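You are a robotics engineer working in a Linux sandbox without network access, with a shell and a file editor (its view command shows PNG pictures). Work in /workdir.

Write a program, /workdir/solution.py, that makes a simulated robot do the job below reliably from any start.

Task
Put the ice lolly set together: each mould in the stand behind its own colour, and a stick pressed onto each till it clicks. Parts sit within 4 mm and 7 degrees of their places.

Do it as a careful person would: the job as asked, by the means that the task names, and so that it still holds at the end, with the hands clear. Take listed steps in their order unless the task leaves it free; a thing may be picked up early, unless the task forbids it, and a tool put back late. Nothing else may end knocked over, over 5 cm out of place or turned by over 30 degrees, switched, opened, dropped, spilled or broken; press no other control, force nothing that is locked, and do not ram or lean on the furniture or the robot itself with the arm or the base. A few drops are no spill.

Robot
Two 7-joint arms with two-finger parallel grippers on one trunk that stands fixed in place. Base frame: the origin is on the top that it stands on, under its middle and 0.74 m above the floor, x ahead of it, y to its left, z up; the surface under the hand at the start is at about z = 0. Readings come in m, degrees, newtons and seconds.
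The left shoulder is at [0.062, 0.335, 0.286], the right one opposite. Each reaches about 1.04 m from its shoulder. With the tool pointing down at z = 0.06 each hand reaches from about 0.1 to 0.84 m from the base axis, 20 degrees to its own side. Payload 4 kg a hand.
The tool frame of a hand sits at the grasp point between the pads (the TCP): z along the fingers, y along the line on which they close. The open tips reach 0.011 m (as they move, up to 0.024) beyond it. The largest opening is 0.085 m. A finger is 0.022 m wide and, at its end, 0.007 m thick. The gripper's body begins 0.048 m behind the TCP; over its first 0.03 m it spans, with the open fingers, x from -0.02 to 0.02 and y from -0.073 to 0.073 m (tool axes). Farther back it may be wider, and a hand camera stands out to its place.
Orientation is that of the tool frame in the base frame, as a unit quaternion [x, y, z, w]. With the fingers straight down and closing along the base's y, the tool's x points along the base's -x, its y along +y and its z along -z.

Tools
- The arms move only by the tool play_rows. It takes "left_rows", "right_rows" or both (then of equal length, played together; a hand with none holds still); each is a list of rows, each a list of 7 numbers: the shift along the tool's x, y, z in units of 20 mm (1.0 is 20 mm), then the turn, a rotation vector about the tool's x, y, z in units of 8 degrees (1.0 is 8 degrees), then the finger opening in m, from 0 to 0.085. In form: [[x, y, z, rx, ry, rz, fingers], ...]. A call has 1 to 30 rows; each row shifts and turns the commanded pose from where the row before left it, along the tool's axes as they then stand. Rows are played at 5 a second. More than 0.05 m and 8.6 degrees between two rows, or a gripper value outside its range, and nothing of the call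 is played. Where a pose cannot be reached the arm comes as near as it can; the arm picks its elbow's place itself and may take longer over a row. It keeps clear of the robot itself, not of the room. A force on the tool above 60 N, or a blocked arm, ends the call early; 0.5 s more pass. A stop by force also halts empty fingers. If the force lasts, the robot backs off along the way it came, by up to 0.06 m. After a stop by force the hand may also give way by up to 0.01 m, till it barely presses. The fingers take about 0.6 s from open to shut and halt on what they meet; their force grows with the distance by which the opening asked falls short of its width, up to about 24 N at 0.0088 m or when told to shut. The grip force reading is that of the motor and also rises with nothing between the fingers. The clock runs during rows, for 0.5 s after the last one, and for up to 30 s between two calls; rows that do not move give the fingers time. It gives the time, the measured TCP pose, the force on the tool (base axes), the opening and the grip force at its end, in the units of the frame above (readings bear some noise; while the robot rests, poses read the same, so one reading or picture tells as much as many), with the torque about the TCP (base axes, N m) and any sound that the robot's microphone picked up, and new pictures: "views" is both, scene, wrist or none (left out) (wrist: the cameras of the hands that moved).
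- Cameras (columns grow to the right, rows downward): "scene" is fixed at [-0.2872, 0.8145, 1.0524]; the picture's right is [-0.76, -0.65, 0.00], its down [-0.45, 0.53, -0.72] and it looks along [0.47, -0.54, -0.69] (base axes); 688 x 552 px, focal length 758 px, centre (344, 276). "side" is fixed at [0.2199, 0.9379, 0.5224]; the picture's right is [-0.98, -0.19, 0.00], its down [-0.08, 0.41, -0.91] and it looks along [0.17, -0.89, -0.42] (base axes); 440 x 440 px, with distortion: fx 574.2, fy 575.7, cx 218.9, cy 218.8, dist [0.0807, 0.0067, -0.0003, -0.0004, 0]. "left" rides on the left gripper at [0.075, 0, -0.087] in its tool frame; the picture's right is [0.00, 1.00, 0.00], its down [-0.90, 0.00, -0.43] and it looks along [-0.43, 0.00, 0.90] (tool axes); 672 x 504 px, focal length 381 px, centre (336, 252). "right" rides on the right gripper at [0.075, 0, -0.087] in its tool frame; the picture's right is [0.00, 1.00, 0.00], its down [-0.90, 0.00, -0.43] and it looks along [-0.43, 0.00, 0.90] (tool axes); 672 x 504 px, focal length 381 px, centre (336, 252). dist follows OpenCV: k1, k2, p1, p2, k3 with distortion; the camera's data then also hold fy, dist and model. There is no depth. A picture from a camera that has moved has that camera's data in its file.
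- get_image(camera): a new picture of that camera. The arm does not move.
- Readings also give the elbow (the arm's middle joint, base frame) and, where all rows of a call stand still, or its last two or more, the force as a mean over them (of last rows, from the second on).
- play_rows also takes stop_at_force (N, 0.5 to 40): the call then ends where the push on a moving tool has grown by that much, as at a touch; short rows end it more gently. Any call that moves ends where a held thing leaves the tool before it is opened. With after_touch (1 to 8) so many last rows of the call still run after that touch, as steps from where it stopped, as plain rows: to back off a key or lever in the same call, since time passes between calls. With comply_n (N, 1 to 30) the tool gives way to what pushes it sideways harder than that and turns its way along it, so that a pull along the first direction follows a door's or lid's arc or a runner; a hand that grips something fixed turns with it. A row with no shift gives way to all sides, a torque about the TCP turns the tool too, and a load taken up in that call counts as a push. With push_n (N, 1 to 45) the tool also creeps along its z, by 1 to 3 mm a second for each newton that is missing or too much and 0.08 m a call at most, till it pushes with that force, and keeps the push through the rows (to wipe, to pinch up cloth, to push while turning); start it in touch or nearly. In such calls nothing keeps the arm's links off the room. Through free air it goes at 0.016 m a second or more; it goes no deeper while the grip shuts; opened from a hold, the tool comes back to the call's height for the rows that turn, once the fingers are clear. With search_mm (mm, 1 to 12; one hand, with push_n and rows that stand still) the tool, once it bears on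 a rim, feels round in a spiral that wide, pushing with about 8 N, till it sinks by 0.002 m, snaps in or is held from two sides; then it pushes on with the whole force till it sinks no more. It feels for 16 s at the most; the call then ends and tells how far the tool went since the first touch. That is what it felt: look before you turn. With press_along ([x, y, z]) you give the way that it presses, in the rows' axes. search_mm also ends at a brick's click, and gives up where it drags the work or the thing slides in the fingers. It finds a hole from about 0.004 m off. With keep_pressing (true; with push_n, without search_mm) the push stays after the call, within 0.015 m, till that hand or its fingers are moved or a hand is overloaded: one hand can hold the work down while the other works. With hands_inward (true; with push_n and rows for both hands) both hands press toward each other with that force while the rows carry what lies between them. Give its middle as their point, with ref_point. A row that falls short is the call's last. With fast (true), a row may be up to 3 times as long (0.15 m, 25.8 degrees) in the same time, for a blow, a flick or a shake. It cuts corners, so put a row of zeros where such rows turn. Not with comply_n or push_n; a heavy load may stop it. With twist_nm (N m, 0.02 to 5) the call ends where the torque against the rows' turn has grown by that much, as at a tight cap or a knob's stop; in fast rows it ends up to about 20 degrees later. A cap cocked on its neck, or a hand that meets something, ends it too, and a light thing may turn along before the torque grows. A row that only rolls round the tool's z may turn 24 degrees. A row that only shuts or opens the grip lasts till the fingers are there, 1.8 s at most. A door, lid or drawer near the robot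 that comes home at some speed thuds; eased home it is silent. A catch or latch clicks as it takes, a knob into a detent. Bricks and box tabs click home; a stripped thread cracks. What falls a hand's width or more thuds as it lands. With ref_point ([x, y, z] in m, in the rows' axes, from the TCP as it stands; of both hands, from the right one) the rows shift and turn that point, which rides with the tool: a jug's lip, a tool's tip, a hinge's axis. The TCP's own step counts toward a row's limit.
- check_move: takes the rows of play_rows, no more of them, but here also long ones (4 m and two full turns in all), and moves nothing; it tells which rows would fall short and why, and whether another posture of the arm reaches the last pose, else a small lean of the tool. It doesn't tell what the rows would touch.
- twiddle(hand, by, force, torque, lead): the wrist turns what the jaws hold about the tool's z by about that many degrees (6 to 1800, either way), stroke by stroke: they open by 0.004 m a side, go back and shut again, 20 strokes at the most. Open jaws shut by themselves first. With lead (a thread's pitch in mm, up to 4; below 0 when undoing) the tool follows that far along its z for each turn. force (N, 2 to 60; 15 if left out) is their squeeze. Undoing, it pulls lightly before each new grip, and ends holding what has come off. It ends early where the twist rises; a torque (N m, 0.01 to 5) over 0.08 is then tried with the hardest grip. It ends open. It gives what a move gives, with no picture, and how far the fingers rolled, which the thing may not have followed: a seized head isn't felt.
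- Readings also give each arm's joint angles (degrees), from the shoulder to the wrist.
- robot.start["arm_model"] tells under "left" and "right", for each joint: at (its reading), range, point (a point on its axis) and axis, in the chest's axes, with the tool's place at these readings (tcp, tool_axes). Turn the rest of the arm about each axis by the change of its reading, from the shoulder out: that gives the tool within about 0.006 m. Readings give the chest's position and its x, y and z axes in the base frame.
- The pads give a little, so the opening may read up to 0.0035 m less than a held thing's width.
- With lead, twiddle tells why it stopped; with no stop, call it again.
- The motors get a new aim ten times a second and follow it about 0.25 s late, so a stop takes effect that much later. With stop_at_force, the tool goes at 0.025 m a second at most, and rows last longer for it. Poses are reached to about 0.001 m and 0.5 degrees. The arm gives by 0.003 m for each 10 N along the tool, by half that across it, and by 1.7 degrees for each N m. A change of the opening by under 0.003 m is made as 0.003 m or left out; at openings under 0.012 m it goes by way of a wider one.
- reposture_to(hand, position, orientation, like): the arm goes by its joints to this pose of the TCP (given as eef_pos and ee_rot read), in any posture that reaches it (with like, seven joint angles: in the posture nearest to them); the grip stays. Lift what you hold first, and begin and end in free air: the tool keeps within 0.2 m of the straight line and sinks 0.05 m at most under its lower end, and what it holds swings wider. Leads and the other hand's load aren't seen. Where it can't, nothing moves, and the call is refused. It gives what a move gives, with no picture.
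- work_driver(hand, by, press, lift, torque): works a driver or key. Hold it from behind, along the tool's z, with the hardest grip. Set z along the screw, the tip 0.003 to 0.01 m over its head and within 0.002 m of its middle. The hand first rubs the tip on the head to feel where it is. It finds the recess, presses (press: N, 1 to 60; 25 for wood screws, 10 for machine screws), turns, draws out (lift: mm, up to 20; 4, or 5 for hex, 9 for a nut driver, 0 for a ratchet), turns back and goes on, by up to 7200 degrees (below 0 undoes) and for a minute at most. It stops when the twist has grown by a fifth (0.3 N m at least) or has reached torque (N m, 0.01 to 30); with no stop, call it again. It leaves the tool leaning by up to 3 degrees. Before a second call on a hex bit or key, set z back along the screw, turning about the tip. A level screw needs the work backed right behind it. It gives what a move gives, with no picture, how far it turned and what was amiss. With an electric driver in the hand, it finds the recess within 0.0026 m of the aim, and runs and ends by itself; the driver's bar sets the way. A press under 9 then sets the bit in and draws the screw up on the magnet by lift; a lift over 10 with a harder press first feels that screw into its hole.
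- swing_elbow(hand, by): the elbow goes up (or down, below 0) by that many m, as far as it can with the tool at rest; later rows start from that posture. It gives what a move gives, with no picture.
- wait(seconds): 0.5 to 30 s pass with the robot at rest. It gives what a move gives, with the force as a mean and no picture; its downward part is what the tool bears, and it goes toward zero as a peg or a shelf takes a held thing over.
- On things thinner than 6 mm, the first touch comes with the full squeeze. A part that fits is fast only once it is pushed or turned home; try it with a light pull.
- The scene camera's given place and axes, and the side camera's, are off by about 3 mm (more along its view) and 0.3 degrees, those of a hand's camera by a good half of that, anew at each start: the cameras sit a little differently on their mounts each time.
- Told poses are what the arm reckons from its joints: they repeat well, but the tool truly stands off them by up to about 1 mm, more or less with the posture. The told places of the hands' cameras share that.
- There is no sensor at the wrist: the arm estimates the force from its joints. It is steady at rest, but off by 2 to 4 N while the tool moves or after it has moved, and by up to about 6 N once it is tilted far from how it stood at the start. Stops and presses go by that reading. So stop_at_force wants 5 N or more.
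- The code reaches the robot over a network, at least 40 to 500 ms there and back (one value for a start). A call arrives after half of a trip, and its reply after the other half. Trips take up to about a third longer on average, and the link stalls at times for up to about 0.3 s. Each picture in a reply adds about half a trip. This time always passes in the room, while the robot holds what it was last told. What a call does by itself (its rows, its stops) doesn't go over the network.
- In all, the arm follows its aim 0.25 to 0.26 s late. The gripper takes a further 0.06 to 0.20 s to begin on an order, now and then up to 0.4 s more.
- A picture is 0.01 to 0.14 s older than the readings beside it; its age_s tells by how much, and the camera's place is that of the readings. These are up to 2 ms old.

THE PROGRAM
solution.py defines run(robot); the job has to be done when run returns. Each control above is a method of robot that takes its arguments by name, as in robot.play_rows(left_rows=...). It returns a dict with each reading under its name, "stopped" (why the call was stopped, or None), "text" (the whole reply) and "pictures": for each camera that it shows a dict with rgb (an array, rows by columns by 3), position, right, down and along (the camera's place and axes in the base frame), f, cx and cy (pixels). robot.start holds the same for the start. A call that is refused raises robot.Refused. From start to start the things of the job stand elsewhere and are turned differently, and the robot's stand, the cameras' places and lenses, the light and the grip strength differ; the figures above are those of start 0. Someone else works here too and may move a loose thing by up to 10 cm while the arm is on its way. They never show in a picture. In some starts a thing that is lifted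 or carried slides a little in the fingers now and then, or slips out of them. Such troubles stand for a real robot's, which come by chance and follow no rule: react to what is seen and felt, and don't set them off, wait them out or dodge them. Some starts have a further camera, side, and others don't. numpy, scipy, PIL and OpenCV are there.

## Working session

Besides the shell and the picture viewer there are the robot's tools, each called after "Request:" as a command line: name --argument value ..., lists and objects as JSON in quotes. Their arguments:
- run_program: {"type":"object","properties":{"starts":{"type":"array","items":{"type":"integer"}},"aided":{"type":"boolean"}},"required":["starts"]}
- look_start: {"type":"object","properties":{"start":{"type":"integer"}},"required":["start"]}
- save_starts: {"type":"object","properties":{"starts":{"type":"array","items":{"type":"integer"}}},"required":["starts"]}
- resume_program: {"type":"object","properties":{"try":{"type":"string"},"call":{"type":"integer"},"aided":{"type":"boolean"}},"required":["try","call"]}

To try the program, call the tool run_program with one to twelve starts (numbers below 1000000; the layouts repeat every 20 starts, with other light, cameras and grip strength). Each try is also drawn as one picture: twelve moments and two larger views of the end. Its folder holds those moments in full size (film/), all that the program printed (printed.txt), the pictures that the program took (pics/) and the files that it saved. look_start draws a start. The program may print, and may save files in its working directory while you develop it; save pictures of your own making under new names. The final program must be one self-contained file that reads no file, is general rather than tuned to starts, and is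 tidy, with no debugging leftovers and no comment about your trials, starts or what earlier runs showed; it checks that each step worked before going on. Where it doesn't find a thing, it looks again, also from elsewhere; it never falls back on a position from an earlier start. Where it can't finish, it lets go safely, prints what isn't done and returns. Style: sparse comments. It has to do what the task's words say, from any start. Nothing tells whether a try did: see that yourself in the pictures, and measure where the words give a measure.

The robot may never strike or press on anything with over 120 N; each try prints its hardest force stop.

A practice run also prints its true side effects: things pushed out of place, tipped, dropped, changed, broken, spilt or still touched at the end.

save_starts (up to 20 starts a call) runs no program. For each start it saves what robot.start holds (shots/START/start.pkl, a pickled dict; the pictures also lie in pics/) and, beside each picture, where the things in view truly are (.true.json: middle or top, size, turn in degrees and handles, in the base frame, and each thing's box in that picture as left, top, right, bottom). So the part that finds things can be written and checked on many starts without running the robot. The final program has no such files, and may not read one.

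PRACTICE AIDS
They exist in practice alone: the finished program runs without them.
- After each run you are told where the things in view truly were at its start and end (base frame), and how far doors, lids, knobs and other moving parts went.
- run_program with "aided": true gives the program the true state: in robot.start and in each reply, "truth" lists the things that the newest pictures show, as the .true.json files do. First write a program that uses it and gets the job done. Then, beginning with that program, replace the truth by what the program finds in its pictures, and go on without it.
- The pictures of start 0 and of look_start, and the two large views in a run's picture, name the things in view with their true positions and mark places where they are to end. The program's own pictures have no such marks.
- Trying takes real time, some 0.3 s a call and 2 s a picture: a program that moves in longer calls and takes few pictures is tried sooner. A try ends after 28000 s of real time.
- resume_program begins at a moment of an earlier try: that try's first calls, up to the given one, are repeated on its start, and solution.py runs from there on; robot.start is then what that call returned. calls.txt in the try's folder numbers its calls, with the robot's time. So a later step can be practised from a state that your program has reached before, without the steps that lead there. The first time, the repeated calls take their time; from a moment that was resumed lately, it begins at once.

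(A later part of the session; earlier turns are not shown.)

View /workdir/m0.png

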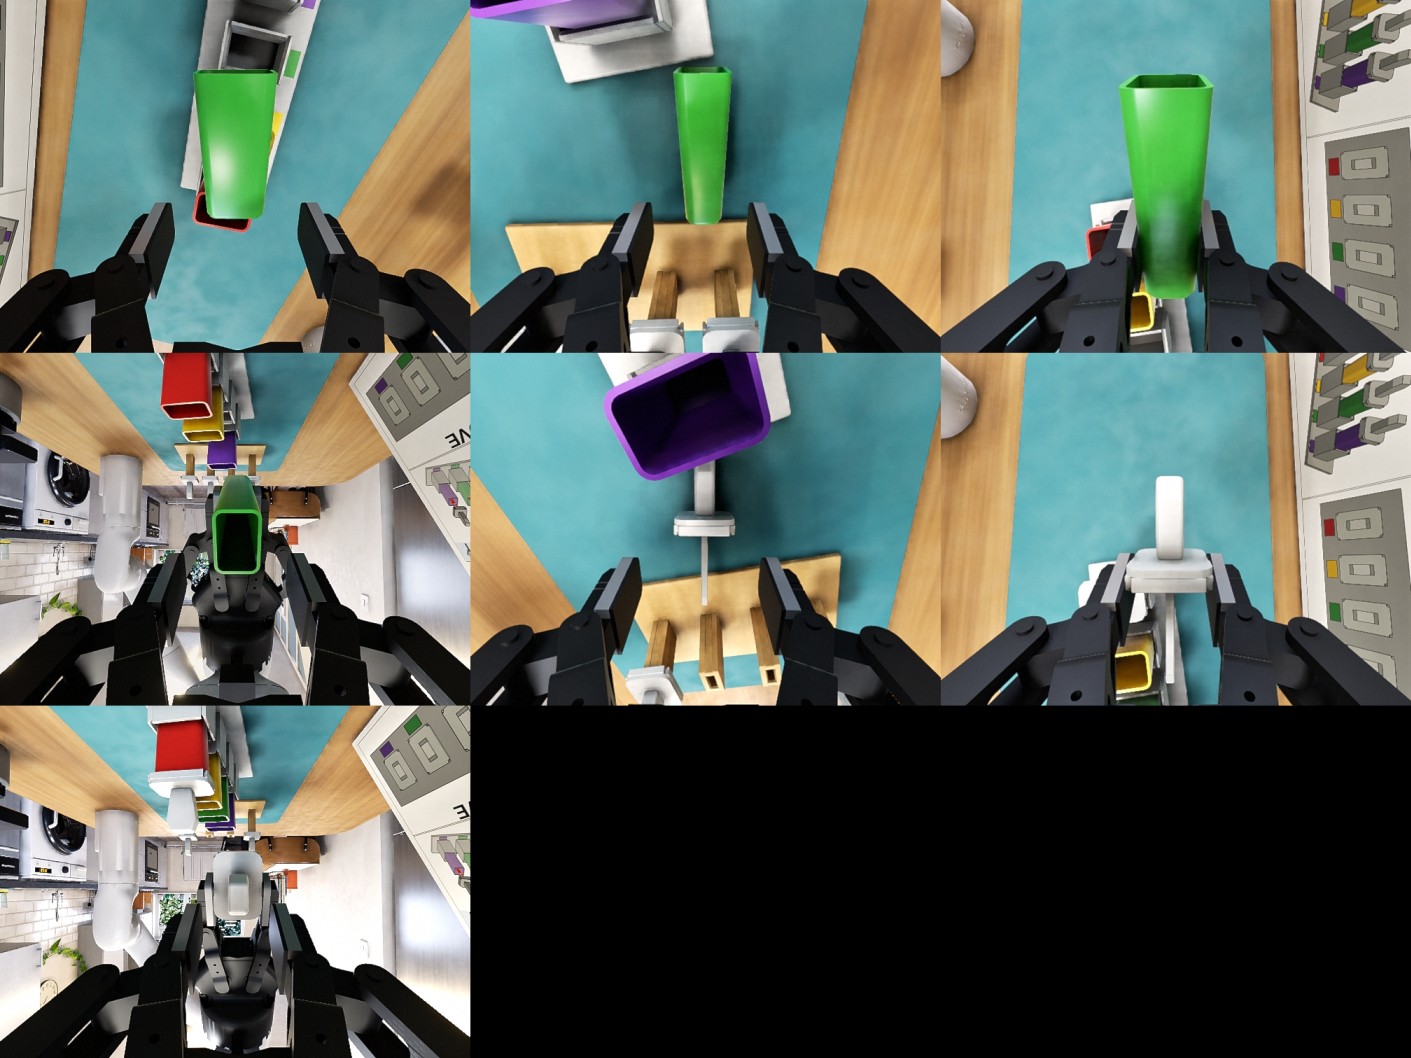

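```bash
cd /workdir && wc -l src/*.py && ls runs dev
```

```text
  258 src/a_geom.py
  289 src/b_vision.py
  187 src/c_hand.py
  446 src/d_job.py
 1180 total
dev:
base.py
calls.py
colstat.py
ed.py
ex1.py
ex2.py
ex3.py
ex4.py
ex5.py
exlib.py
harness.py
lib.py
t1.py
t2.py
t3.py
t4.py
t5.py
t6.py
t7.py
t8.py
tools.py

runs:
003_start4
004_start4
005_start0
005_start1
005_start2
005_start3
005_start5
005_start6
006_start4
007_start0
008_start0
009_start1
009_start4
```

```bash
cd /workdir && cat src/a_geom.py src/b_vision.py
```

```text
"""Puts an ice lolly set together: moulds into the stand by colour, then a stick pressed onto each."""
import copy
import itertools
from collections import Counter
from contextlib import suppress
from functools import lru_cache

import cv2
import numpy as np
from scipy.spatial import ConvexHull
from scipy.spatial.transform import Rotation

UP = np.array([0.0, 0.0, 1.0])
DOWN = np.diag([-1.0, 1.0, -1.0])
COLOURS = ('red', 'yellow', 'green', 'purple')


# ---------------------------------------------------------------- geometry

def turn(axis, degrees):
    return Rotation.from_euler(axis, degrees, degrees=True).as_matrix()


def spin(vector):
    return Rotation.from_rotvec(vector).as_matrix()


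def rotvec(matrix):
    return Rotation.from_matrix(matrix).as_rotvec()


def wrap(degrees, period=360.0):
    return (degrees + period / 2) % period - period / 2


def norm(v):
    return np.linalg.norm(v, axis=-1)


def unit(v):
    return v / np.maximum(norm(v), 1e-12)[..., None]


def ramp(value, low, high):
    return np.clip((value - low) / (high - low), 0, 1)


def grid(*axes):
    return np.stack(np.meshgrid(*axes, indexing='ij'), -1).reshape(-1, len(axes))


class Pose:
    def __init__(self, pos=(0, 0, 0), rot=np.eye(3)):
        self.pos, self.rot = np.array(pos, float), np.array(rot, float)

    def __matmul__(self, other):
        return Pose(self.rot @ other.pos + self.pos, self.rot @ other.rot)

    def __call__(self, points):
        return np.asarray(points) @ self.rot.T + self.pos

    def local(self, points):
        return (np.asarray(points) - self.pos) @ self.rot

    def inv(self):
        return Pose(-self.pos @ self.rot, self.rot.T)

    def shifted(self, by):
        return Pose(self.pos + by, self.rot)

    def raised(self, by):
        return self.shifted(by * UP)

    @property
    def yaw(self):
        return np.degrees(np.arctan2(self.rot[1, 0] - self.rot[0, 1], self.rot[0, 0] + self.rot[1, 1]))

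    @property
    def tilt(self):
        return np.degrees(np.arccos(np.clip(self.rot[2, 2], -1, 1)))


FLIPS = (Pose(), Pose(rot=turn('z', 180)))


def same_pose(first, second, metres, degrees):
    cosine = np.trace(first.rot.T @ second.rot) / 2 - 0.5
    return norm(first.pos - second.pos) < metres and cosine > np.cos(np.radians(degrees))


def alike(first, second, metres, degrees):
    """All things here look the same after half a turn."""
    return any(same_pose(first, second @ flip, metres, degrees) for flip in FLIPS)


def outline(dx, dy, z, radius=0.0, x=0.0, y=0.0):
    """Corners of a level, rounded rectangle."""
    arc = np.radians([0, 30, 60, 90] if radius else [0])
    return [(x + sx * (dx / 2 - radius + radius * np.cos(a)), y + sy * (dy / 2 - radius + radius * np.sin(a)), z)
            for sx, sy in ((1, 1), (-1, 1), (-1, -1), (1, -1)) for a in (arc if sx * sy > 0 else arc[::-1])]


class Solid:
    """Convex hull of some corners."""

    def __init__(self, corners):
        corners = np.array(corners, float)
        self.hull = ConvexHull(corners)
        self.corners = corners[self.hull.vertices]
        planes = np.unique(self.hull.equations.round(6), axis=0)
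        self.normals, self.offsets = planes[:, :3], planes[:, 3]
        self.centre = (corners.min(0) + corners.max(0)) / 2
        self.radius = norm(corners - self.centre).max()
        self.wire = np.vstack([np.linspace(a, b, 8) for a, b, _, _ in self.edges()])

    def distance(self, points):
        return (points @ self.normals.T + self.offsets).max(-1)

    def hides(self, eye, points, margin):
        """Whether the lines of sight pass through the solid, grown by the margin."""
        rays = points - eye
        hidden = np.zeros(len(points), bool)
        near = norm(np.cross(unit(rays), self.centre - eye)) < self.radius + 2 * abs(margin)
        if near.any():
            outside = self.normals @ eye + self.offsets - margin
            slope = rays[near] @ self.normals.T
            reach = -outside / np.where(np.abs(slope) < 1e-12, 1e-12, slope)
            enter = np.where(slope <= -1e-12, reach, 0).max(1)
            hidden[near] = enter < np.where(slope > -1e-12, reach, 1).min(1).clip(max=1)
        return hidden

    def edges(self):
        hull = self.hull
        for i, corners in enumerate(hull.simplices):
            for k, j in enumerate(hull.neighbors[i]):
                first, second = hull.equations[i, :3], hull.equations[j, :3]
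                if j > i and first @ second < 0.9999:
                    yield *hull.points[np.delete(corners, k)], first, second

    def skin(self, step):
        points = []
        for a, b, c in self.hull.points[self.hull.simplices]:
            n = int(max(norm(b - a), norm(c - a), norm(c - b)) / step * 1.5) + 1
            w = grid(np.arange(n + 1), np.arange(n + 1))
            points.append(a + w[w.sum(1) <= n] / n @ np.array([b - a, c - a]))
        points = np.vstack([self.corners, *points])
        kept = np.unique(np.floor(points / step), axis=0, return_index=True)[1]
        return points[np.union1d(kept, np.arange(len(self.corners)))]


def block(dx, dy, z0, z1, radius=0.0, x=0.0, y=0.0):
    return Solid(outline(dx, dy, z0, radius, x, y) + outline(dx, dy, z1, radius, x, y))


class Shape:
    """Solids, with sample points on their edges, on level outlines drawn on them and inside them."""

    def __init__(self, solids, drawn=(), step=0.003, covered=()):
        self.solids = [*solids, *covered]
        self.corners = np.vstack([s.corners for s in self.solids])
        self.radius = norm(self.corners).max()
        edges = [(*edge, False) for solid in solids for edge in solid.edges()]
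        for loop in map(np.array, drawn):
            edges += [(a, b, UP, UP, True) for a, b in zip(loop, np.roll(loop, -1, 0))]
        rows = []
        for a, b, first, second, is_drawn in edges:
            n = max(1, round(norm(b - a) / step))
            sharp = is_drawn or first @ second < 0.6
            rows += [(*(a + (b - a) * (i + 0.5) / n), *(b - a) / n, *first, *second, sharp) for i in range(n)]
        rows = np.array(rows)
        self.points, self.spans, self.first, self.second = np.split(rows[:, :12], 4, axis=1)
        self.sharp = rows[:, 12] > 0
        self.skin = np.vstack([s.skin(2 * step) for s in self.solids])
        self.core = np.vstack([s.centre + (s.skin(2 * step) - s.centre) * np.maximum(1 - 0.003 / np.ptp(s.corners, axis=0), 0.5)
                               for s in solids])

    def distance(self, points):
        return np.min([s.distance(points) for s in self.solids], axis=0)


# Parts have their origin in their middle, z up, x across their narrow side; furniture has it on its foot.
RIM = 0.044
MOULD = Shape([Solid(outline(0.028, 0.043, RIM, 0.006) + outline(0.0216, 0.0366, -0.041, 0.006)
                     + outline(0.019, 0.034, -0.044, 0.005))], [outline(0.024, 0.039, RIM, 0.004)])
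CAP = 0.013
STICK = Shape([
    block(0.0346, 0.0496, CAP - 0.003, CAP, 0.007),
    Solid([(x * sx, y * sy, z) for x, y in ((0.0173, 0.022), (0.0145, 0.0248))
           for sx in (-1, 1) for sy in (-1, 1) for z in (CAP - 0.01, CAP - 0.003)]),
    Solid(outline(0.012, 0.018, CAP) + outline(0.012, 0.024, 0.04) + outline(0.012, 0.016, 0.049)),
    Solid(outline(0.004, 0.016, CAP - 0.003) + outline(0.004, 0.016, -0.041) + outline(0.004, 0.006, -0.049))])
SOCKETS = (np.arange(4) - 1.5) * 0.0544
PLATE, SOCKET_TOP, TAB_Y = 0.005, 0.046, -0.0345
STAND = Shape([block(0.23, 0.09, 0, PLATE)] + [block(0.0345, 0.0495, PLATE, SOCKET_TOP, x=x) for x in SOCKETS],
              step=0.005)
TUBES = (np.arange(4) - 1.5) * 0.0467
REST = Shape([block(0.12, 0.19, 0, PLATE)], step=0.005, covered=[block(0.027, 0.015, PLATE, 0.063, y=y) for y in TUBES])
BOARD_TOP = 0.008
BOARD = Shape([block(0.3, 0.8, 0, BOARD_TOP, 0.02)], step=0.02)
TABLE = Shape([block(0.68, 1.18, -0.02, 0, x=0.04)], step=1)
POST = Shape([block(0.11, 0.11, 0, 0.28, 0.05)], step=0.03)
BALL = Shape([block(0.024, 0.024, -0.012, 0.012, 0.01)])
HOUSING = Shape([block(0.042, 0.036, -0.128, -0.08, x=0.087), block(0.042, 0.036, -0.125, -0.075, x=-0.06),
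                 block(0.055, 0.095, -0.185, -0.145, x=0.06), block(0.094, 0.094, -0.35, -0.09, 0.046)], step=0.008)


def tip_reach(opening):
    return np.sqrt(0.0575 ** 2 - (opening / 2 - 0.0057) ** 2) - 0.0339


def pad_solids(opening, inner, outer):
    tip = tip_reach(opening)
    face = [(x, z) for x, z, _ in outline(0.022, 0.0368, 0, 0.0042, y=tip - 0.0184) if z > tip - 0.01]
    face += [(-0.011, tip - 0.0368), (0.011, tip - 0.0368)]
    return [Solid([(x, side * (opening / 2 + y), z) for x, z in face for y in (inner, outer)]) for side in (-1, 1)]


@lru_cache(maxsize=None)
def gripper_shape(millimetres):
    opening = millimetres / 1000
    half, tip = opening / 2, tip_reach(opening)

    def both(depth, section, x=0.0):
        return [Solid([(x + dx, side * y, z) for dx in (-depth, depth) for y, z in section]) for side in (-1, 1)]

    def finger(*section):
        return [(half + dy, tip + dz) for dy, dz in section]

    return Shape(pad_solids(opening, 0, 0.007)
                 + both(0.0075, finger((0.007, -0.004), (0.0105, -0.006), (0.0145, -0.018), (0.015, -0.04), (0.002, -0.04)))
                 + both(0.0185, finger((0.0015, -0.042), (0.007, -0.037), (0.014, -0.041)) + [(0.021, -0.08), (0.005, -0.08)])
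                 + both(0.0135, finger((0.01, -0.042), (0.029, -0.046), (0.032, -0.053))
                        + [(0.069 + 0.1 * half, -0.058 - 0.7 * half), (0.06, -0.09), (0.01, -0.09)])
                 + [block(0.075, 0.075, -0.09, -0.063, 0.03)], step=0.004)


class Thing:
    def __init__(self, shape, pose, colour):
        self.shape, self.pose, self.colour = shape, pose, colour

    def at(self, pose):
        return Thing(self.shape, pose, self.colour)

    def distance(self, points):
        return self.shape.distance(self.pose.local(points))

    def hides(self, eye, points, margin):
        eye, points = self.pose.local(eye), self.pose.local(points)
        return np.any([s.hides(eye, points, margin) for s in self.shape.solids], axis=0)

    @property
    def top(self):
        return self.pose(self.shape.corners)[:, 2].max()

    @property
    def foot(self):
        return self.pose(self.shape.corners)[:, 2].min()


# ---------------------------------------------------------------- seeing

HUES = {'red': (-4, 14, 8, 0.42), 'yellow': (54, 12, 6, 0.62),
        'green': (122, 28, 12, 0.33), 'purple': (268, 28, 12, 0.3)}
AREA = (0.26, 0.55)


def colour_maps(rgb):
    """For each colour, how well each pixel matches it, from 0 to 1."""
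    hue, sat, val = cv2.split(cv2.cvtColor(cv2.GaussianBlur(rgb, (0, 0), 0.6) / 255, cv2.COLOR_RGB2HSV))

    def band(centre, half, soft, least):
        return ramp(-np.abs(wrap(hue - centre)), -half - soft, -half) * ramp(sat, least - 0.08, least + 0.08)

    lit, bright = ramp(val, 0.03, 0.09), ramp(val, 0.1, 0.2)
    hollow = np.maximum(1 - bright, band(35, 15, 8, 0.82))
    maps = {'white': ramp(-sat, -0.26, -0.14) * ramp(val, 0.16, 0.3), 'black': ramp(-sat * val, -0.2, -0.1),
            'teal': band(184, 16, 10, 0.24) * bright}
    for colour, (*hues, least) in HUES.items():
        maps[colour], maps['pale ' + colour] = band(*hues, least) * lit, band(*hues, 0.2) * lit
        beside = cv2.dilate(cv2.blur(maps[colour], (3, 3)), np.ones((31, 31), np.uint8))
        maps['whole ' + colour] = np.maximum(maps[colour], 0.7 * hollow * beside)
    wood = band(40, 18, 8, 0.22) * (1 - hollow) * (1 - maps['yellow'])
    maps['light'], maps['ground'] = np.minimum(wood + maps['white'], 1), np.maximum(wood, maps['teal'])
    return maps


class View:
    """One picture with its camera, and the things that ride in front of it."""

    def __init__(self, picture, camera, riders):
        self.rgb = picture['rgb'].astype(np.float32)
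        self.camera, self.riders = camera, riders
        self.f, self.middle = picture['f'], np.array([picture['cx'], picture['cy']]) - 0.5
        self.size = np.array(self.rgb.shape[1::-1])
        smooth = cv2.GaussianBlur(self.rgb, (0, 0), 0.7)
        self.slopes = [cv2.Scharr(smooth, cv2.CV_32F, dx, 1 - dx, scale=1 / 32) for dx in (1, 0)]
        self.maps = colour_maps(self.rgb)

    def without_loads(self):
        view = copy.copy(self)
        view.riders = [thing for thing in self.riders if thing.colour == 'black']
        return view

    def project(self, points):
        p = self.camera.local(points)
        return self.middle + self.f * p[..., :2] / np.maximum(p[..., 2:], 1e-3)

    def covers(self, pixels, border=2):
        return ((pixels > border) & (pixels < self.size - 1 - border)).all(-1)

    def pick(self, image, pixels):
        u, v = np.moveaxis(np.clip(np.rint(pixels), 0, self.size - 1).astype(int), -1, 0)
        return image[v, u]

    def sees(self, points, others, margin=0.0005):
        clear = self.covers(self.project(points))
        for thing in [*self.riders, *others]:
            if thing.shape not in (TABLE, BOARD):
                clear[clear] = ~thing.hides(self.camera.pos, points[clear], margin)
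        return clear

    def mask(self, things, grow=0):
        mask = np.zeros(self.rgb.shape[:2], np.uint8)
        for thing in things:
            for solid in thing.shape.solids:
                wire = thing.pose(solid.wire)
                wire = wire[self.camera.local(wire)[:, 2] > 0.01]
                if len(wire):
                    cv2.fillConvexPoly(mask, cv2.convexHull(np.rint(self.project(wire)).astype(np.int32)), 1)
        return cv2.dilate(mask, np.ones((2 * grow + 1,) * 2, np.uint8)) > 0

    def whole(self, colour):
        return self.maps.get('whole ' + colour, self.maps[colour])

    def clues(self, colour, others):
        """For each pixel, how much it speaks for or against a further thing of this colour."""
        match, ground = self.whole(colour), self.maps['ground']
        surface, kin = (BOARD, 'white') if colour == 'light' else (TABLE, colour)
        explained = self.mask([t for t in others if t.colour in (kin, 'print')], 3)
        explained |= ~self.mask([t for t in others if t.shape is surface])
        covered = self.mask([t for t in others if t.colour not in ('ground', 'teal', 'print')], 1)
        against = (1 - match) * np.where(covered, 0.3 * ground, 0.4 + 1.2 * ground)
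        clues = cv2.GaussianBlur(np.float32(match * np.where(explained, 0.15, 1) - against), (0, 0), 1.5)
        clues[self.mask(self.riders, 2)] = clues[[0, -1]] = clues[:, [0, -1]] = 0
        return clues

    def edges(self, thing, others, spread):
        """For each visible edge point: how it moves with the pose, and the picture's edges near it."""
        shape, pose = thing.shape, thing.pose
        sight = pose.local(self.camera.pos) - shape.points
        first, second = (sight * shape.first).sum(1) > 0, (sight * shape.second).sum(1) > 0
        i = np.flatnonzero((first != second) | (first & second & shape.sharp))
        i = i[self.sees(pose(shape.points[i]), others)]
        i = i[~thing.hides(self.camera.pos, pose(shape.points[i]), -0.0003)]
        if not len(i):
            return None
        points, contour = pose(shape.points[i]), (first != second)[i]
        pixels = self.project(points)
        tangent = self.project(pose(shape.points[i] + shape.spans[i])) - pixels
        weight = np.minimum(norm(tangent), 8) * np.where(contour, 1, 0.7)
        tangent = unit(tangent)
        normal = tangent[:, ::-1] * [1, -1]
        outward = self.project(pose(shape.points[i] + 0.001 * (shape.first[i] + shape.second[i]))) - pixels
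        normal *= np.where((normal * outward).sum(1) < 0, -1, 1)[:, None]
        p = self.camera.local(points)
        move = self.f / p[:, 2:] * np.c_[normal, -(normal * p[:, :2]).sum(1) / p[:, 2]] @ self.camera.rot.T
        gain = np.c_[move, np.cross(points - pose.pos, move)] @ spread

        reach = int(np.clip(np.percentile(norm(gain), 90) + 4, 4, 60))
        steps = np.arange(-reach, reach + 1)
        line = pixels[:, None] + steps[:, None] * normal[:, None]
        slope = np.zeros((2, *line.shape[:2], 3), np.float32)
        for side in (-1.2, 0, 1.2):
            at = (line + side * tangent[:, None]).astype(np.float32)
            slope += [cv2.remap(s, at, None, cv2.INTER_LINEAR) / 3 for s in self.slopes]
        across, along = (norm(slope[0] * d[:, None, :1] + slope[1] * d[:, None, 1:]) for d in (normal, tangent))
        before, here, after = across[:, :-2], across[:, 1:-1], across[:, 2:]
        place = steps[1:-1] + 0.5 * (after - before) / np.maximum(2 * here - before - after, 1e-6)
        clean = np.maximum(here - 1.5 * along[:, 1:-1] - 1, 0)
        strength = clean / (clean + 7) * ((here >= before) & (here > after))
        inner, outer = (self.pick(self.maps[thing.colour], line[:, 1:-1] + d * normal[:, None]) for d in (-2.5, 2.5))
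        if thing.colour in COLOURS:
            inner = np.maximum(inner, 0.6 * self.pick(self.maps['white'], line[:, 1:-1] - 1.5 * normal[:, None]))
        strength *= np.where(contour[:, None], 0.25 + inner * (0.75 - 0.2 * outer), 0.6 + 0.4 * np.maximum(inner, outer))
        best = np.argsort(-strength * np.exp(-0.5 * (steps[1:-1] / reach) ** 2), axis=1)[:, :6]
        return gain, weight, np.take_along_axis(place, best, 1), np.take_along_axis(strength, best, 1)


def freedom(shift, degrees, axes=np.eye(3)):
    """Directions in which a pose is unsure, each scaled by how far."""
    scale = np.r_[np.broadcast_to(shift, 3), np.radians(np.broadcast_to(degrees, 3))]
    return (np.kron(np.eye(2), axes) * scale)[:, scale > 0]


def level(shift, degrees):
    return freedom((shift, shift, 0), (0, 0, degrees))


def align(gain, weight, place, strength, starts):
    """The change of pose that puts most model edges on picture edges, annealed from many starts."""
    size = gain.shape[1]
    guesses = np.random.default_rng(0).uniform(-1, 1, (starts, size))
    guesses[0] = 0
    outer = (gain[:, :, None] * gain[:, None]).reshape(len(gain), -1)
    widest = max(1.0, np.percentile(norm(gain), 75) / starts ** (1 / size) / 1.2)
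    for width in np.r_[np.geomspace(widest, 0.8, 7), 0.8, 0.8]:
        pull = strength * np.exp(-0.5 * ((place - (guesses @ gain.T)[..., None]) / width) ** 2)
        target, pull = place[np.arange(len(gain)), pull.argmax(2)], pull.max(2) * weight
        keep = np.argsort(2 * (guesses ** 2).sum(1) - pull.sum(1))[:max(1, int(len(guesses) * 0.55))]
        lhs = (pull[keep] @ outer).reshape(-1, size, size) + 4 * width ** 2 * np.eye(size)
        guesses = np.linalg.solve(lhs, ((pull * target)[keep] @ gain)[..., None])[..., 0]
    return guesses[0]


def gather(thing, views, others, spread):
    found = [edges for view in views if (edges := view.edges(thing, others, spread))]
    return [np.concatenate(column) for column in zip(*found)]


def fit(thing, views, others, spread, starts=100):
    for scale, count in ((1, starts), (0.3, starts // 5 + 1), (0.15, 1)):
        edges = gather(thing, views, others, spread * scale)
        if not edges:
            break
        change = spread * scale @ align(*edges, count)
        thing = thing.at(Pose(thing.pose.pos + change[:3], spin(change[3:]) @ thing.pose.rot))
    return thing


def support(thing, views, others):
    """Share of the thing's visible edges that the pictures bear out; little counts as none."""
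    edges = gather(thing, views, others, level(1e-4, 0))
    if not edges:
        return 0.0
    _, weight, place, strength = edges
    return weight @ (strength * np.exp(-0.5 * (place / 1.1) ** 2)).max(1) / (weight.sum() + 30)



def fill(thing, views, others):
    """Share of the thing's visible surface that has its colour."""
    core = thing.pose(thing.shape.core)
    seen = np.concatenate([view.pick(view.whole(thing.colour), view.project(core[view.sees(core, others)]))
                           for view in views])
    return seen.sum() / (len(seen) + 5)


def trust(thing, views, others):
    return support(thing, views, others) * ramp(fill(thing, views, others), 0.15, 0.5)


def scan(shape, clues, rots, centre, reach, step):
    """For each rotation, the pose near the centre that covers the most clues; best first."""
    core = np.random.default_rng(0).permutation(shape.core)[:150]
    cells = np.rint(np.einsum('rij,pj->rpi', rots, core) / step).astype(int)
    steps = np.ceil(np.broadcast_to(reach, 3) / step).astype(int)
    low, high = cells.min((0, 1)) - steps, cells.max((0, 1)) + steps + 1
    points = centre + step * grid(*map(np.arange, low, high))
    field = np.where(points[:, 2] < -step, -5, sum(view.pick(image, view.project(points)) for view, image in clues))
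    strides = np.cumprod([1, *(high - low)[:0:-1]])[::-1]
    moves = grid(*(np.arange(-n, n + 1) for n in steps))
    found = []
    for rot, cell in zip(rots, cells):
        scores = field[((cell - low) @ strides)[:, None] + moves @ strides].mean(0)
        found.append((scores.max(), Pose(centre + step * moves[scores.argmax()], rot)))
    return [pose for score, pose in sorted(found, key=lambda entry: -entry[0]) if score > 0]


def distinct(poses, count):
    kept = []
    for pose in poses:
        if len(kept) < count and not any(alike(pose, other, 0.015, 25) for other in kept):
            kept.append(pose)
    return kept


def best_fit(shape, colour, poses, views, others, spread):
    fits = [fit(Thing(shape, pose, colour), views, others, spread) for pose in poses]
    return max([(trust(thing, views, others), thing) for thing in fits], key=lambda entry: entry[0], default=(0, None))


def find_upright(shape, colour, centre, reach, views, others):
    clues = [(view, view.clues(colour, others)) for view in views]
    rots = [turn('z', yaw) for yaw in range(0, 180, 6 if shape.radius > 0.1 else 15)]
    poses = scan(shape, clues, rots, centre, np.r_[reach, 0], 0.005)
    return best_fit(shape, colour, distinct(poses, 4), views, others, level(0.008, 12))


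ANY_WAY_UP = [turn('ZYZ', (heading, tilt, roll)) for tilt in range(0, 181, 18) for roll in range(0, 180, 30)
              for heading in np.linspace(0, 360, max(1, round(20 * np.sin(np.radians(tilt)))), endpoint=False)]


def find_fallen(shape, colour, middle, views, others):
    clues = [(view, view.clues(colour, others)) for view in views]
    spots = scan(BALL, clues, [np.eye(3)], middle + 0.07 * UP, (*AREA, 0.06), 0.008)
    poses = [pose for spot in spots for pose in scan(shape, clues, ANY_WAY_UP, spot.pos, 0.028, 0.004)]
    return best_fit(shape, colour, distinct(poses, 14), views, others, freedom(0.006, 14))


def patch(views, colour, z, beyond=-np.inf):
    """Points of the largest patch of a colour on a level plane."""
    xs, ys = np.arange(0, 0.7, 0.004), np.arange(-0.7, 0.8, 0.004)
    points = grid(xs, ys, [z])
    match = np.max([view.pick(view.maps[colour], pixels) * view.covers(pixels)
                    for view in views for pixels in [view.project(points)]], axis=0)
    mask = np.uint8((match > 0.5) & (points[:, 0] > beyond)).reshape(len(xs), -1)
    labels = cv2.connectedComponents(cv2.morphologyEx(mask, cv2.MORPH_OPEN, np.ones((2, 2), np.uint8)))[1].ravel()
    return points[labels == np.bincount(labels, labels > 0).argmax(), :2] if labels.any() else points[:0, :2]


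def find_board(views):
    points = patch(views, 'teal', BOARD_TOP)
    if len(points) < 8000:
        return None
    middle, _, angle = cv2.minAreaRect(np.float32(points))
    board = Thing(BOARD, Pose((*middle, 0), turn('z', wrap(angle, 90))), 'teal')
    return fit(board, views, [], level(0.015, 2))


def find_leaflet(views, board):
    """The wedge that the leaflet fills; unseen, it is taken to stand all along the board's far edge."""
    edge = board.pose.pos[0] + 0.15
    points = patch(views, 'white', 0, edge - 0.01)
    foot = points[points[:, 0] < points[:, 0].min(initial=1) + 0.025]
    if len(foot) < 60:
        foot = np.array([(edge, -0.6), (edge, 0.7)])
    x, (low, high) = foot[:, 0].min(), np.percentile(foot[:, 1], (0, 100))
    wedge = [(dx, y, z) for y in (min(low, high - 0.42), max(high, low + 0.42))
             for dx, z in ((0, 0), (0.14, 0.27), (0.21, 0))]
    return Thing(Shape([Solid(wedge)], step=0.03), Pose((x, 0, 0)), 'print')


def read_tabs(stand, views, others):
    """The stand turned so that its tabs are in front, and their colours in order; None if in doubt."""
    readings = []
    for flip in FLIPS:
        pose, votes = stand.pose @ flip, np.zeros((4, 4))
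        for k, x in enumerate(SOCKETS):
            points = pose(grid(x + np.linspace(-0.008, 0.008, 7), TAB_Y + np.linspace(-0.004, 0.004, 5), [PLATE + 0.001]))
            for view in views:
                pixels = view.project(points[view.sees(points, [stand, *others], 0.0003)])
                votes[k] += [view.pick(view.maps['pale ' + colour], pixels).sum() / len(points) for colour in COLOURS]
        readings += [(np.sqrt(votes[range(4), order]).sum(), flip, order) for order in itertools.permutations(range(4))]
    (best, flip, order), (second, _, _) = sorted(readings, key=lambda entry: -entry[0])[:2]
    if best < 2.5 or best - second < 0.8:
        return None
    return stand.at(stand.pose @ flip), [COLOURS[i] for i in order]
```

```bash
cd /workdir && cat src/c_hand.py
```

```text
# ---------------------------------------------------------------- moving

class Trouble(Exception):
    """A step did not go as planned."""


OPEN = 0.085
MOUNT = Pose((0.0751, 0, -0.0878), turn('ZX', (90, -25.44)))
PADS = Shape(pad_solids(0.0853, 0, 0.0015) + pad_solids(0.0853, 0.0015, 0.0067), step=0.0015)


def pointing_down(position, yaw):
    return Pose(position, turn('z', yaw) @ DOWN)


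def lean(tool):
    return 180 - tool.tilt


def backed(tool, by):
    return tool.shifted(-by * tool.rot[:, 2])


def glide(start, end, step, rounds=0):
    """Poses on the straight line to the end, turning about the vertical by the short way plus whole rounds."""
    yaws = [Pose(rot=pose.rot @ DOWN).yaw for pose in (start, end)]
    first, last = (rotvec(DOWN @ turn('z', -yaw) @ pose.rot) for yaw, pose in zip(yaws, (start, end)))
    twist = wrap(yaws[1] - yaws[0]) + 360 * rounds
    count = int(max(norm(end.pos - start.pos) / step, (abs(twist) + np.degrees(norm(last - first))) / 8.4)) + 1
    return [Pose(start.pos + t * (end.pos - start.pos),
                 turn('z', yaws[0] + t * twist) @ DOWN @ spin(first + t * (last - first)))
            for t in np.arange(1, count + 1) / count]


def gripper(tool, opening):
    return [Thing(gripper_shape(round(opening * 1000)), tool, 'black'), Thing(HOUSING, tool, 'black')]


def gap(movers, things, enough=0.03):
    """Least distance from the movers to the things, up to what is enough."""
    points, least = np.vstack([mover.pose(mover.shape.skin) for mover in movers]), enough
    for thing in things:
        corners = thing.pose(thing.shape.corners)
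        near = points[((points > corners.min(0) - enough) & (points < corners.max(0) + enough)).all(1)]
        if len(near):
            least = min(least, thing.distance(near).min())
    return least


class Hand:
    def __init__(self, robot, side, reading):
        self.robot, self.side, self.reading = robot, side, reading
        self.outward = 1 if side == 'left' else -1
        self.shoulder = np.add(reading['chest position'], [*reading['arm_model'][side]['point'][0][:2], 0])
        self.home = pointing_down((0.34, 0.46 * self.outward, 0.35), 180)
        self.opening, self.mount, self.heard = OPEN, None, ''
        self.load, self.load_width = None, 0.0

    @property
    def tool(self):
        return Pose(self.reading[self.side + '_eef_pos'], Rotation.from_quat(self.reading[self.side + '_ee_rot']).as_matrix())

    @property
    def width(self):
        return self.reading[self.side + '_width']

    @property
    def angles(self):
        return self.reading[self.side + '_joint angles']

    @property
    def wound(self):
        return abs(self.angles[2]) > 40

    def carried(self, tool):
        return [self.load.at(tool @ self.load.pose)] if self.load else []

    def body(self, tool):
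        return gripper(tool, self.width if self.load else self.opening) + self.carried(tool)

    def joints(self, tool):
        """Distance from shoulder to wrist, and the three wrist angles with the elbow up."""
        x, y, z = tool.rot.T
        line = tool.pos - 0.3095 * z - self.shoulder
        reach, hinge = norm(line), unit(np.cross(UP, line))
        bend = np.arccos(np.clip((reach ** 2 + 0.314 ** 2 - 0.42 ** 2) / (2 * reach * 0.314), -1, 1))
        forearm = (np.cos(bend) * line + np.sin(bend) * np.cross(hinge, line)) / reach
        axis = np.cross(forearm, z)
        return reach, *np.degrees([np.arctan2(np.cross(hinge, axis) @ forearm, hinge @ axis),
                                   np.arccos(np.clip(forearm @ z, -1, 1)), np.arctan2(-self.outward * axis @ x, -axis @ y)])

    def strain(self, tool, slack=0):
        """How awkward a pose is for the arm; infinite beyond its limits."""
        reach, twist, bend, roll = self.joints(tool)
        if not (0.27 - slack / 2000 < reach < 0.69 + slack / 500 and 20 - slack / 2 < bend < 110 + slack / 3
                and abs(twist) < 110 + 2 * slack and abs(roll) < 150 + 2 * slack):
            return np.inf
        return (roll / 150) ** 4 + (twist / 110) ** 2 + ramp(-bend, -28, -20) / 2 + ramp(reach, 0.58, 0.69) / 2

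    def can_follow(self, path):
        rolls = np.unwrap([self.joints(tool)[3] for tool in (self.tool, *path)], period=360)
        rolls += 360 * round((self.angles[6] - rolls[0]) / 360)
        return (np.abs(rolls).max() < max(165, abs(rolls[0]) + 10)
                and all(self.strain(tool, 15) < np.inf for tool in path[::2]))

    def rows(self, path):
        steps = (before.inv() @ after for before, after in zip([self.tool, *path], path))
        return [[*map(float, np.r_[step.pos / 0.02, np.degrees(rotvec(step.rot)) / 8]), self.opening] for step in steps]

    def follow(self, path, **options):
        """Moves along the path; tells whether it was stopped."""
        rows = self.rows(path)
        for i in range(0, len(rows), 30):
            reply = self.robot.play_rows(**{self.side + '_rows': rows[i:i + 30]}, views='none', **options)
            self.reading.update(reply)
            self.heard += str(reply.get('heard', ''))
            if self.load and (self.width < 0.6 * self.load_width or 'left the tool' in str(reply['stopped'])):
                self.load, self.opening = None, 0.03
                raise Trouble('a part slipped out of the fingers')
            if reply['stopped']:
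                return True
        return False

    def go(self, path, **options):
        if self.follow([*path, path[-1]], **options) or not same_pose(self.tool, path[-1], 0.004, 2.5):
            raise Trouble(f'the {self.side} hand did not get where it was sent')

    def shift(self, tool, step=0.02):
        self.go(glide(self.tool, tool, step))

    def feel(self, tool, force=7):
        """Creeps toward the pose; tells whether it touched something."""
        return self.follow(glide(self.tool, tool, 0.004), stop_at_force=force)

    def press(self, force, **options):
        self.follow([self.tool] * 5, push_n=force, press_along=[*map(float, -self.tool.rot[2])], **options)

    def set_fingers(self, opening):
        self.opening = float(min(opening, OPEN))
        self.follow([self.tool])

    def release(self):
        self.load = None
        self.set_fingers(self.width + 0.016)

    def unwind(self):
        """Goes home by its joints, into the plain posture with the elbow up."""
        self.reading.update(self.robot.reposture_to(
            hand=self.side, position=self.home.pos.tolist(), like=[-25, 0, 0, 100, 0, 80, 25],
            orientation=Rotation.from_matrix(self.home.rot).as_quat().tolist()))

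    def picture(self):
        picture = self.robot.get_image(camera=self.side)['pictures'][self.side]
        if self.mount is None:
            pads = fit(Thing(PADS, Pose(), 'black'), [View(picture, MOUNT, [])], [], freedom(0.005, 0))
            self.mount = MOUNT.shifted(-pads.pose.pos)
        return picture


class Grasp:
    """A tool pose in a part's frame."""

    def __init__(self, heading, width, z, angle, overshoot, flip, cost):
        rot = turn('ZY', (heading, angle)) @ DOWN @ flip.rot
        self.pose = Pose(z * UP + (overshoot - tip_reach(width)) * rot[:, 2], rot)
        self.width, self.cost, self.from_top = width, cost, abs(angle) <= 30


def list_grasps(*kinds):
    return [Grasp(heading, width, z, sign * angle, overshoot, flip, cost + 0.3 * depth)
            for heading, width, z, angles, overshoots, cost in kinds for flip in FLIPS for angle in angles
            for sign in ((1, -1) if angle else (1,)) for depth, overshoot in enumerate(overshoots)]


# Closing direction, width there, height on the part, angles from its top, how far the tips pass its axis, cost.
TOP, SIDE = (0, 10, 20, 30), (60, 75, 90, 105, 120, 135)
GRASPS = {
    MOULD: list_grasps((90, 0.028, 0.03, TOP, (0.017, 0.008), 0), (0, 0.043, 0.03, TOP, (0.017, 0.008), 0.4),
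                       *((heading, width + 0.075 * z, z, SIDE, (0.014, 0.009, 0.004), cost)
                         for heading, width in ((90, 0.0255), (0, 0.0405))
                         for z, cost in ((-0.02, 2), (-0.033, 2.3), (-0.008, 2.3), (0.015, 5), (0.035, 5.3)))),
    STICK: list_grasps((90, 0.012, 0.033, TOP, (0.0172, 0.0135), 0),
                       (0, 0.0496, 0.003, SIDE, (0.013, 0.007), 2), (90, 0.0346, 0.003, SIDE, (0.017, 0.009), 2),
                       (0, 0.016, -0.024, SIDE, (0.01, 0.005), 2.7), (90, 0.004, -0.024, SIDE, (0.012, 0.005), 3),
                       (90, 0.012, 0.035, SIDE, (0.01, 0.004), 5), (0, 0.024, 0.038, SIDE, (0.008, 0.003), 5.5))}
```

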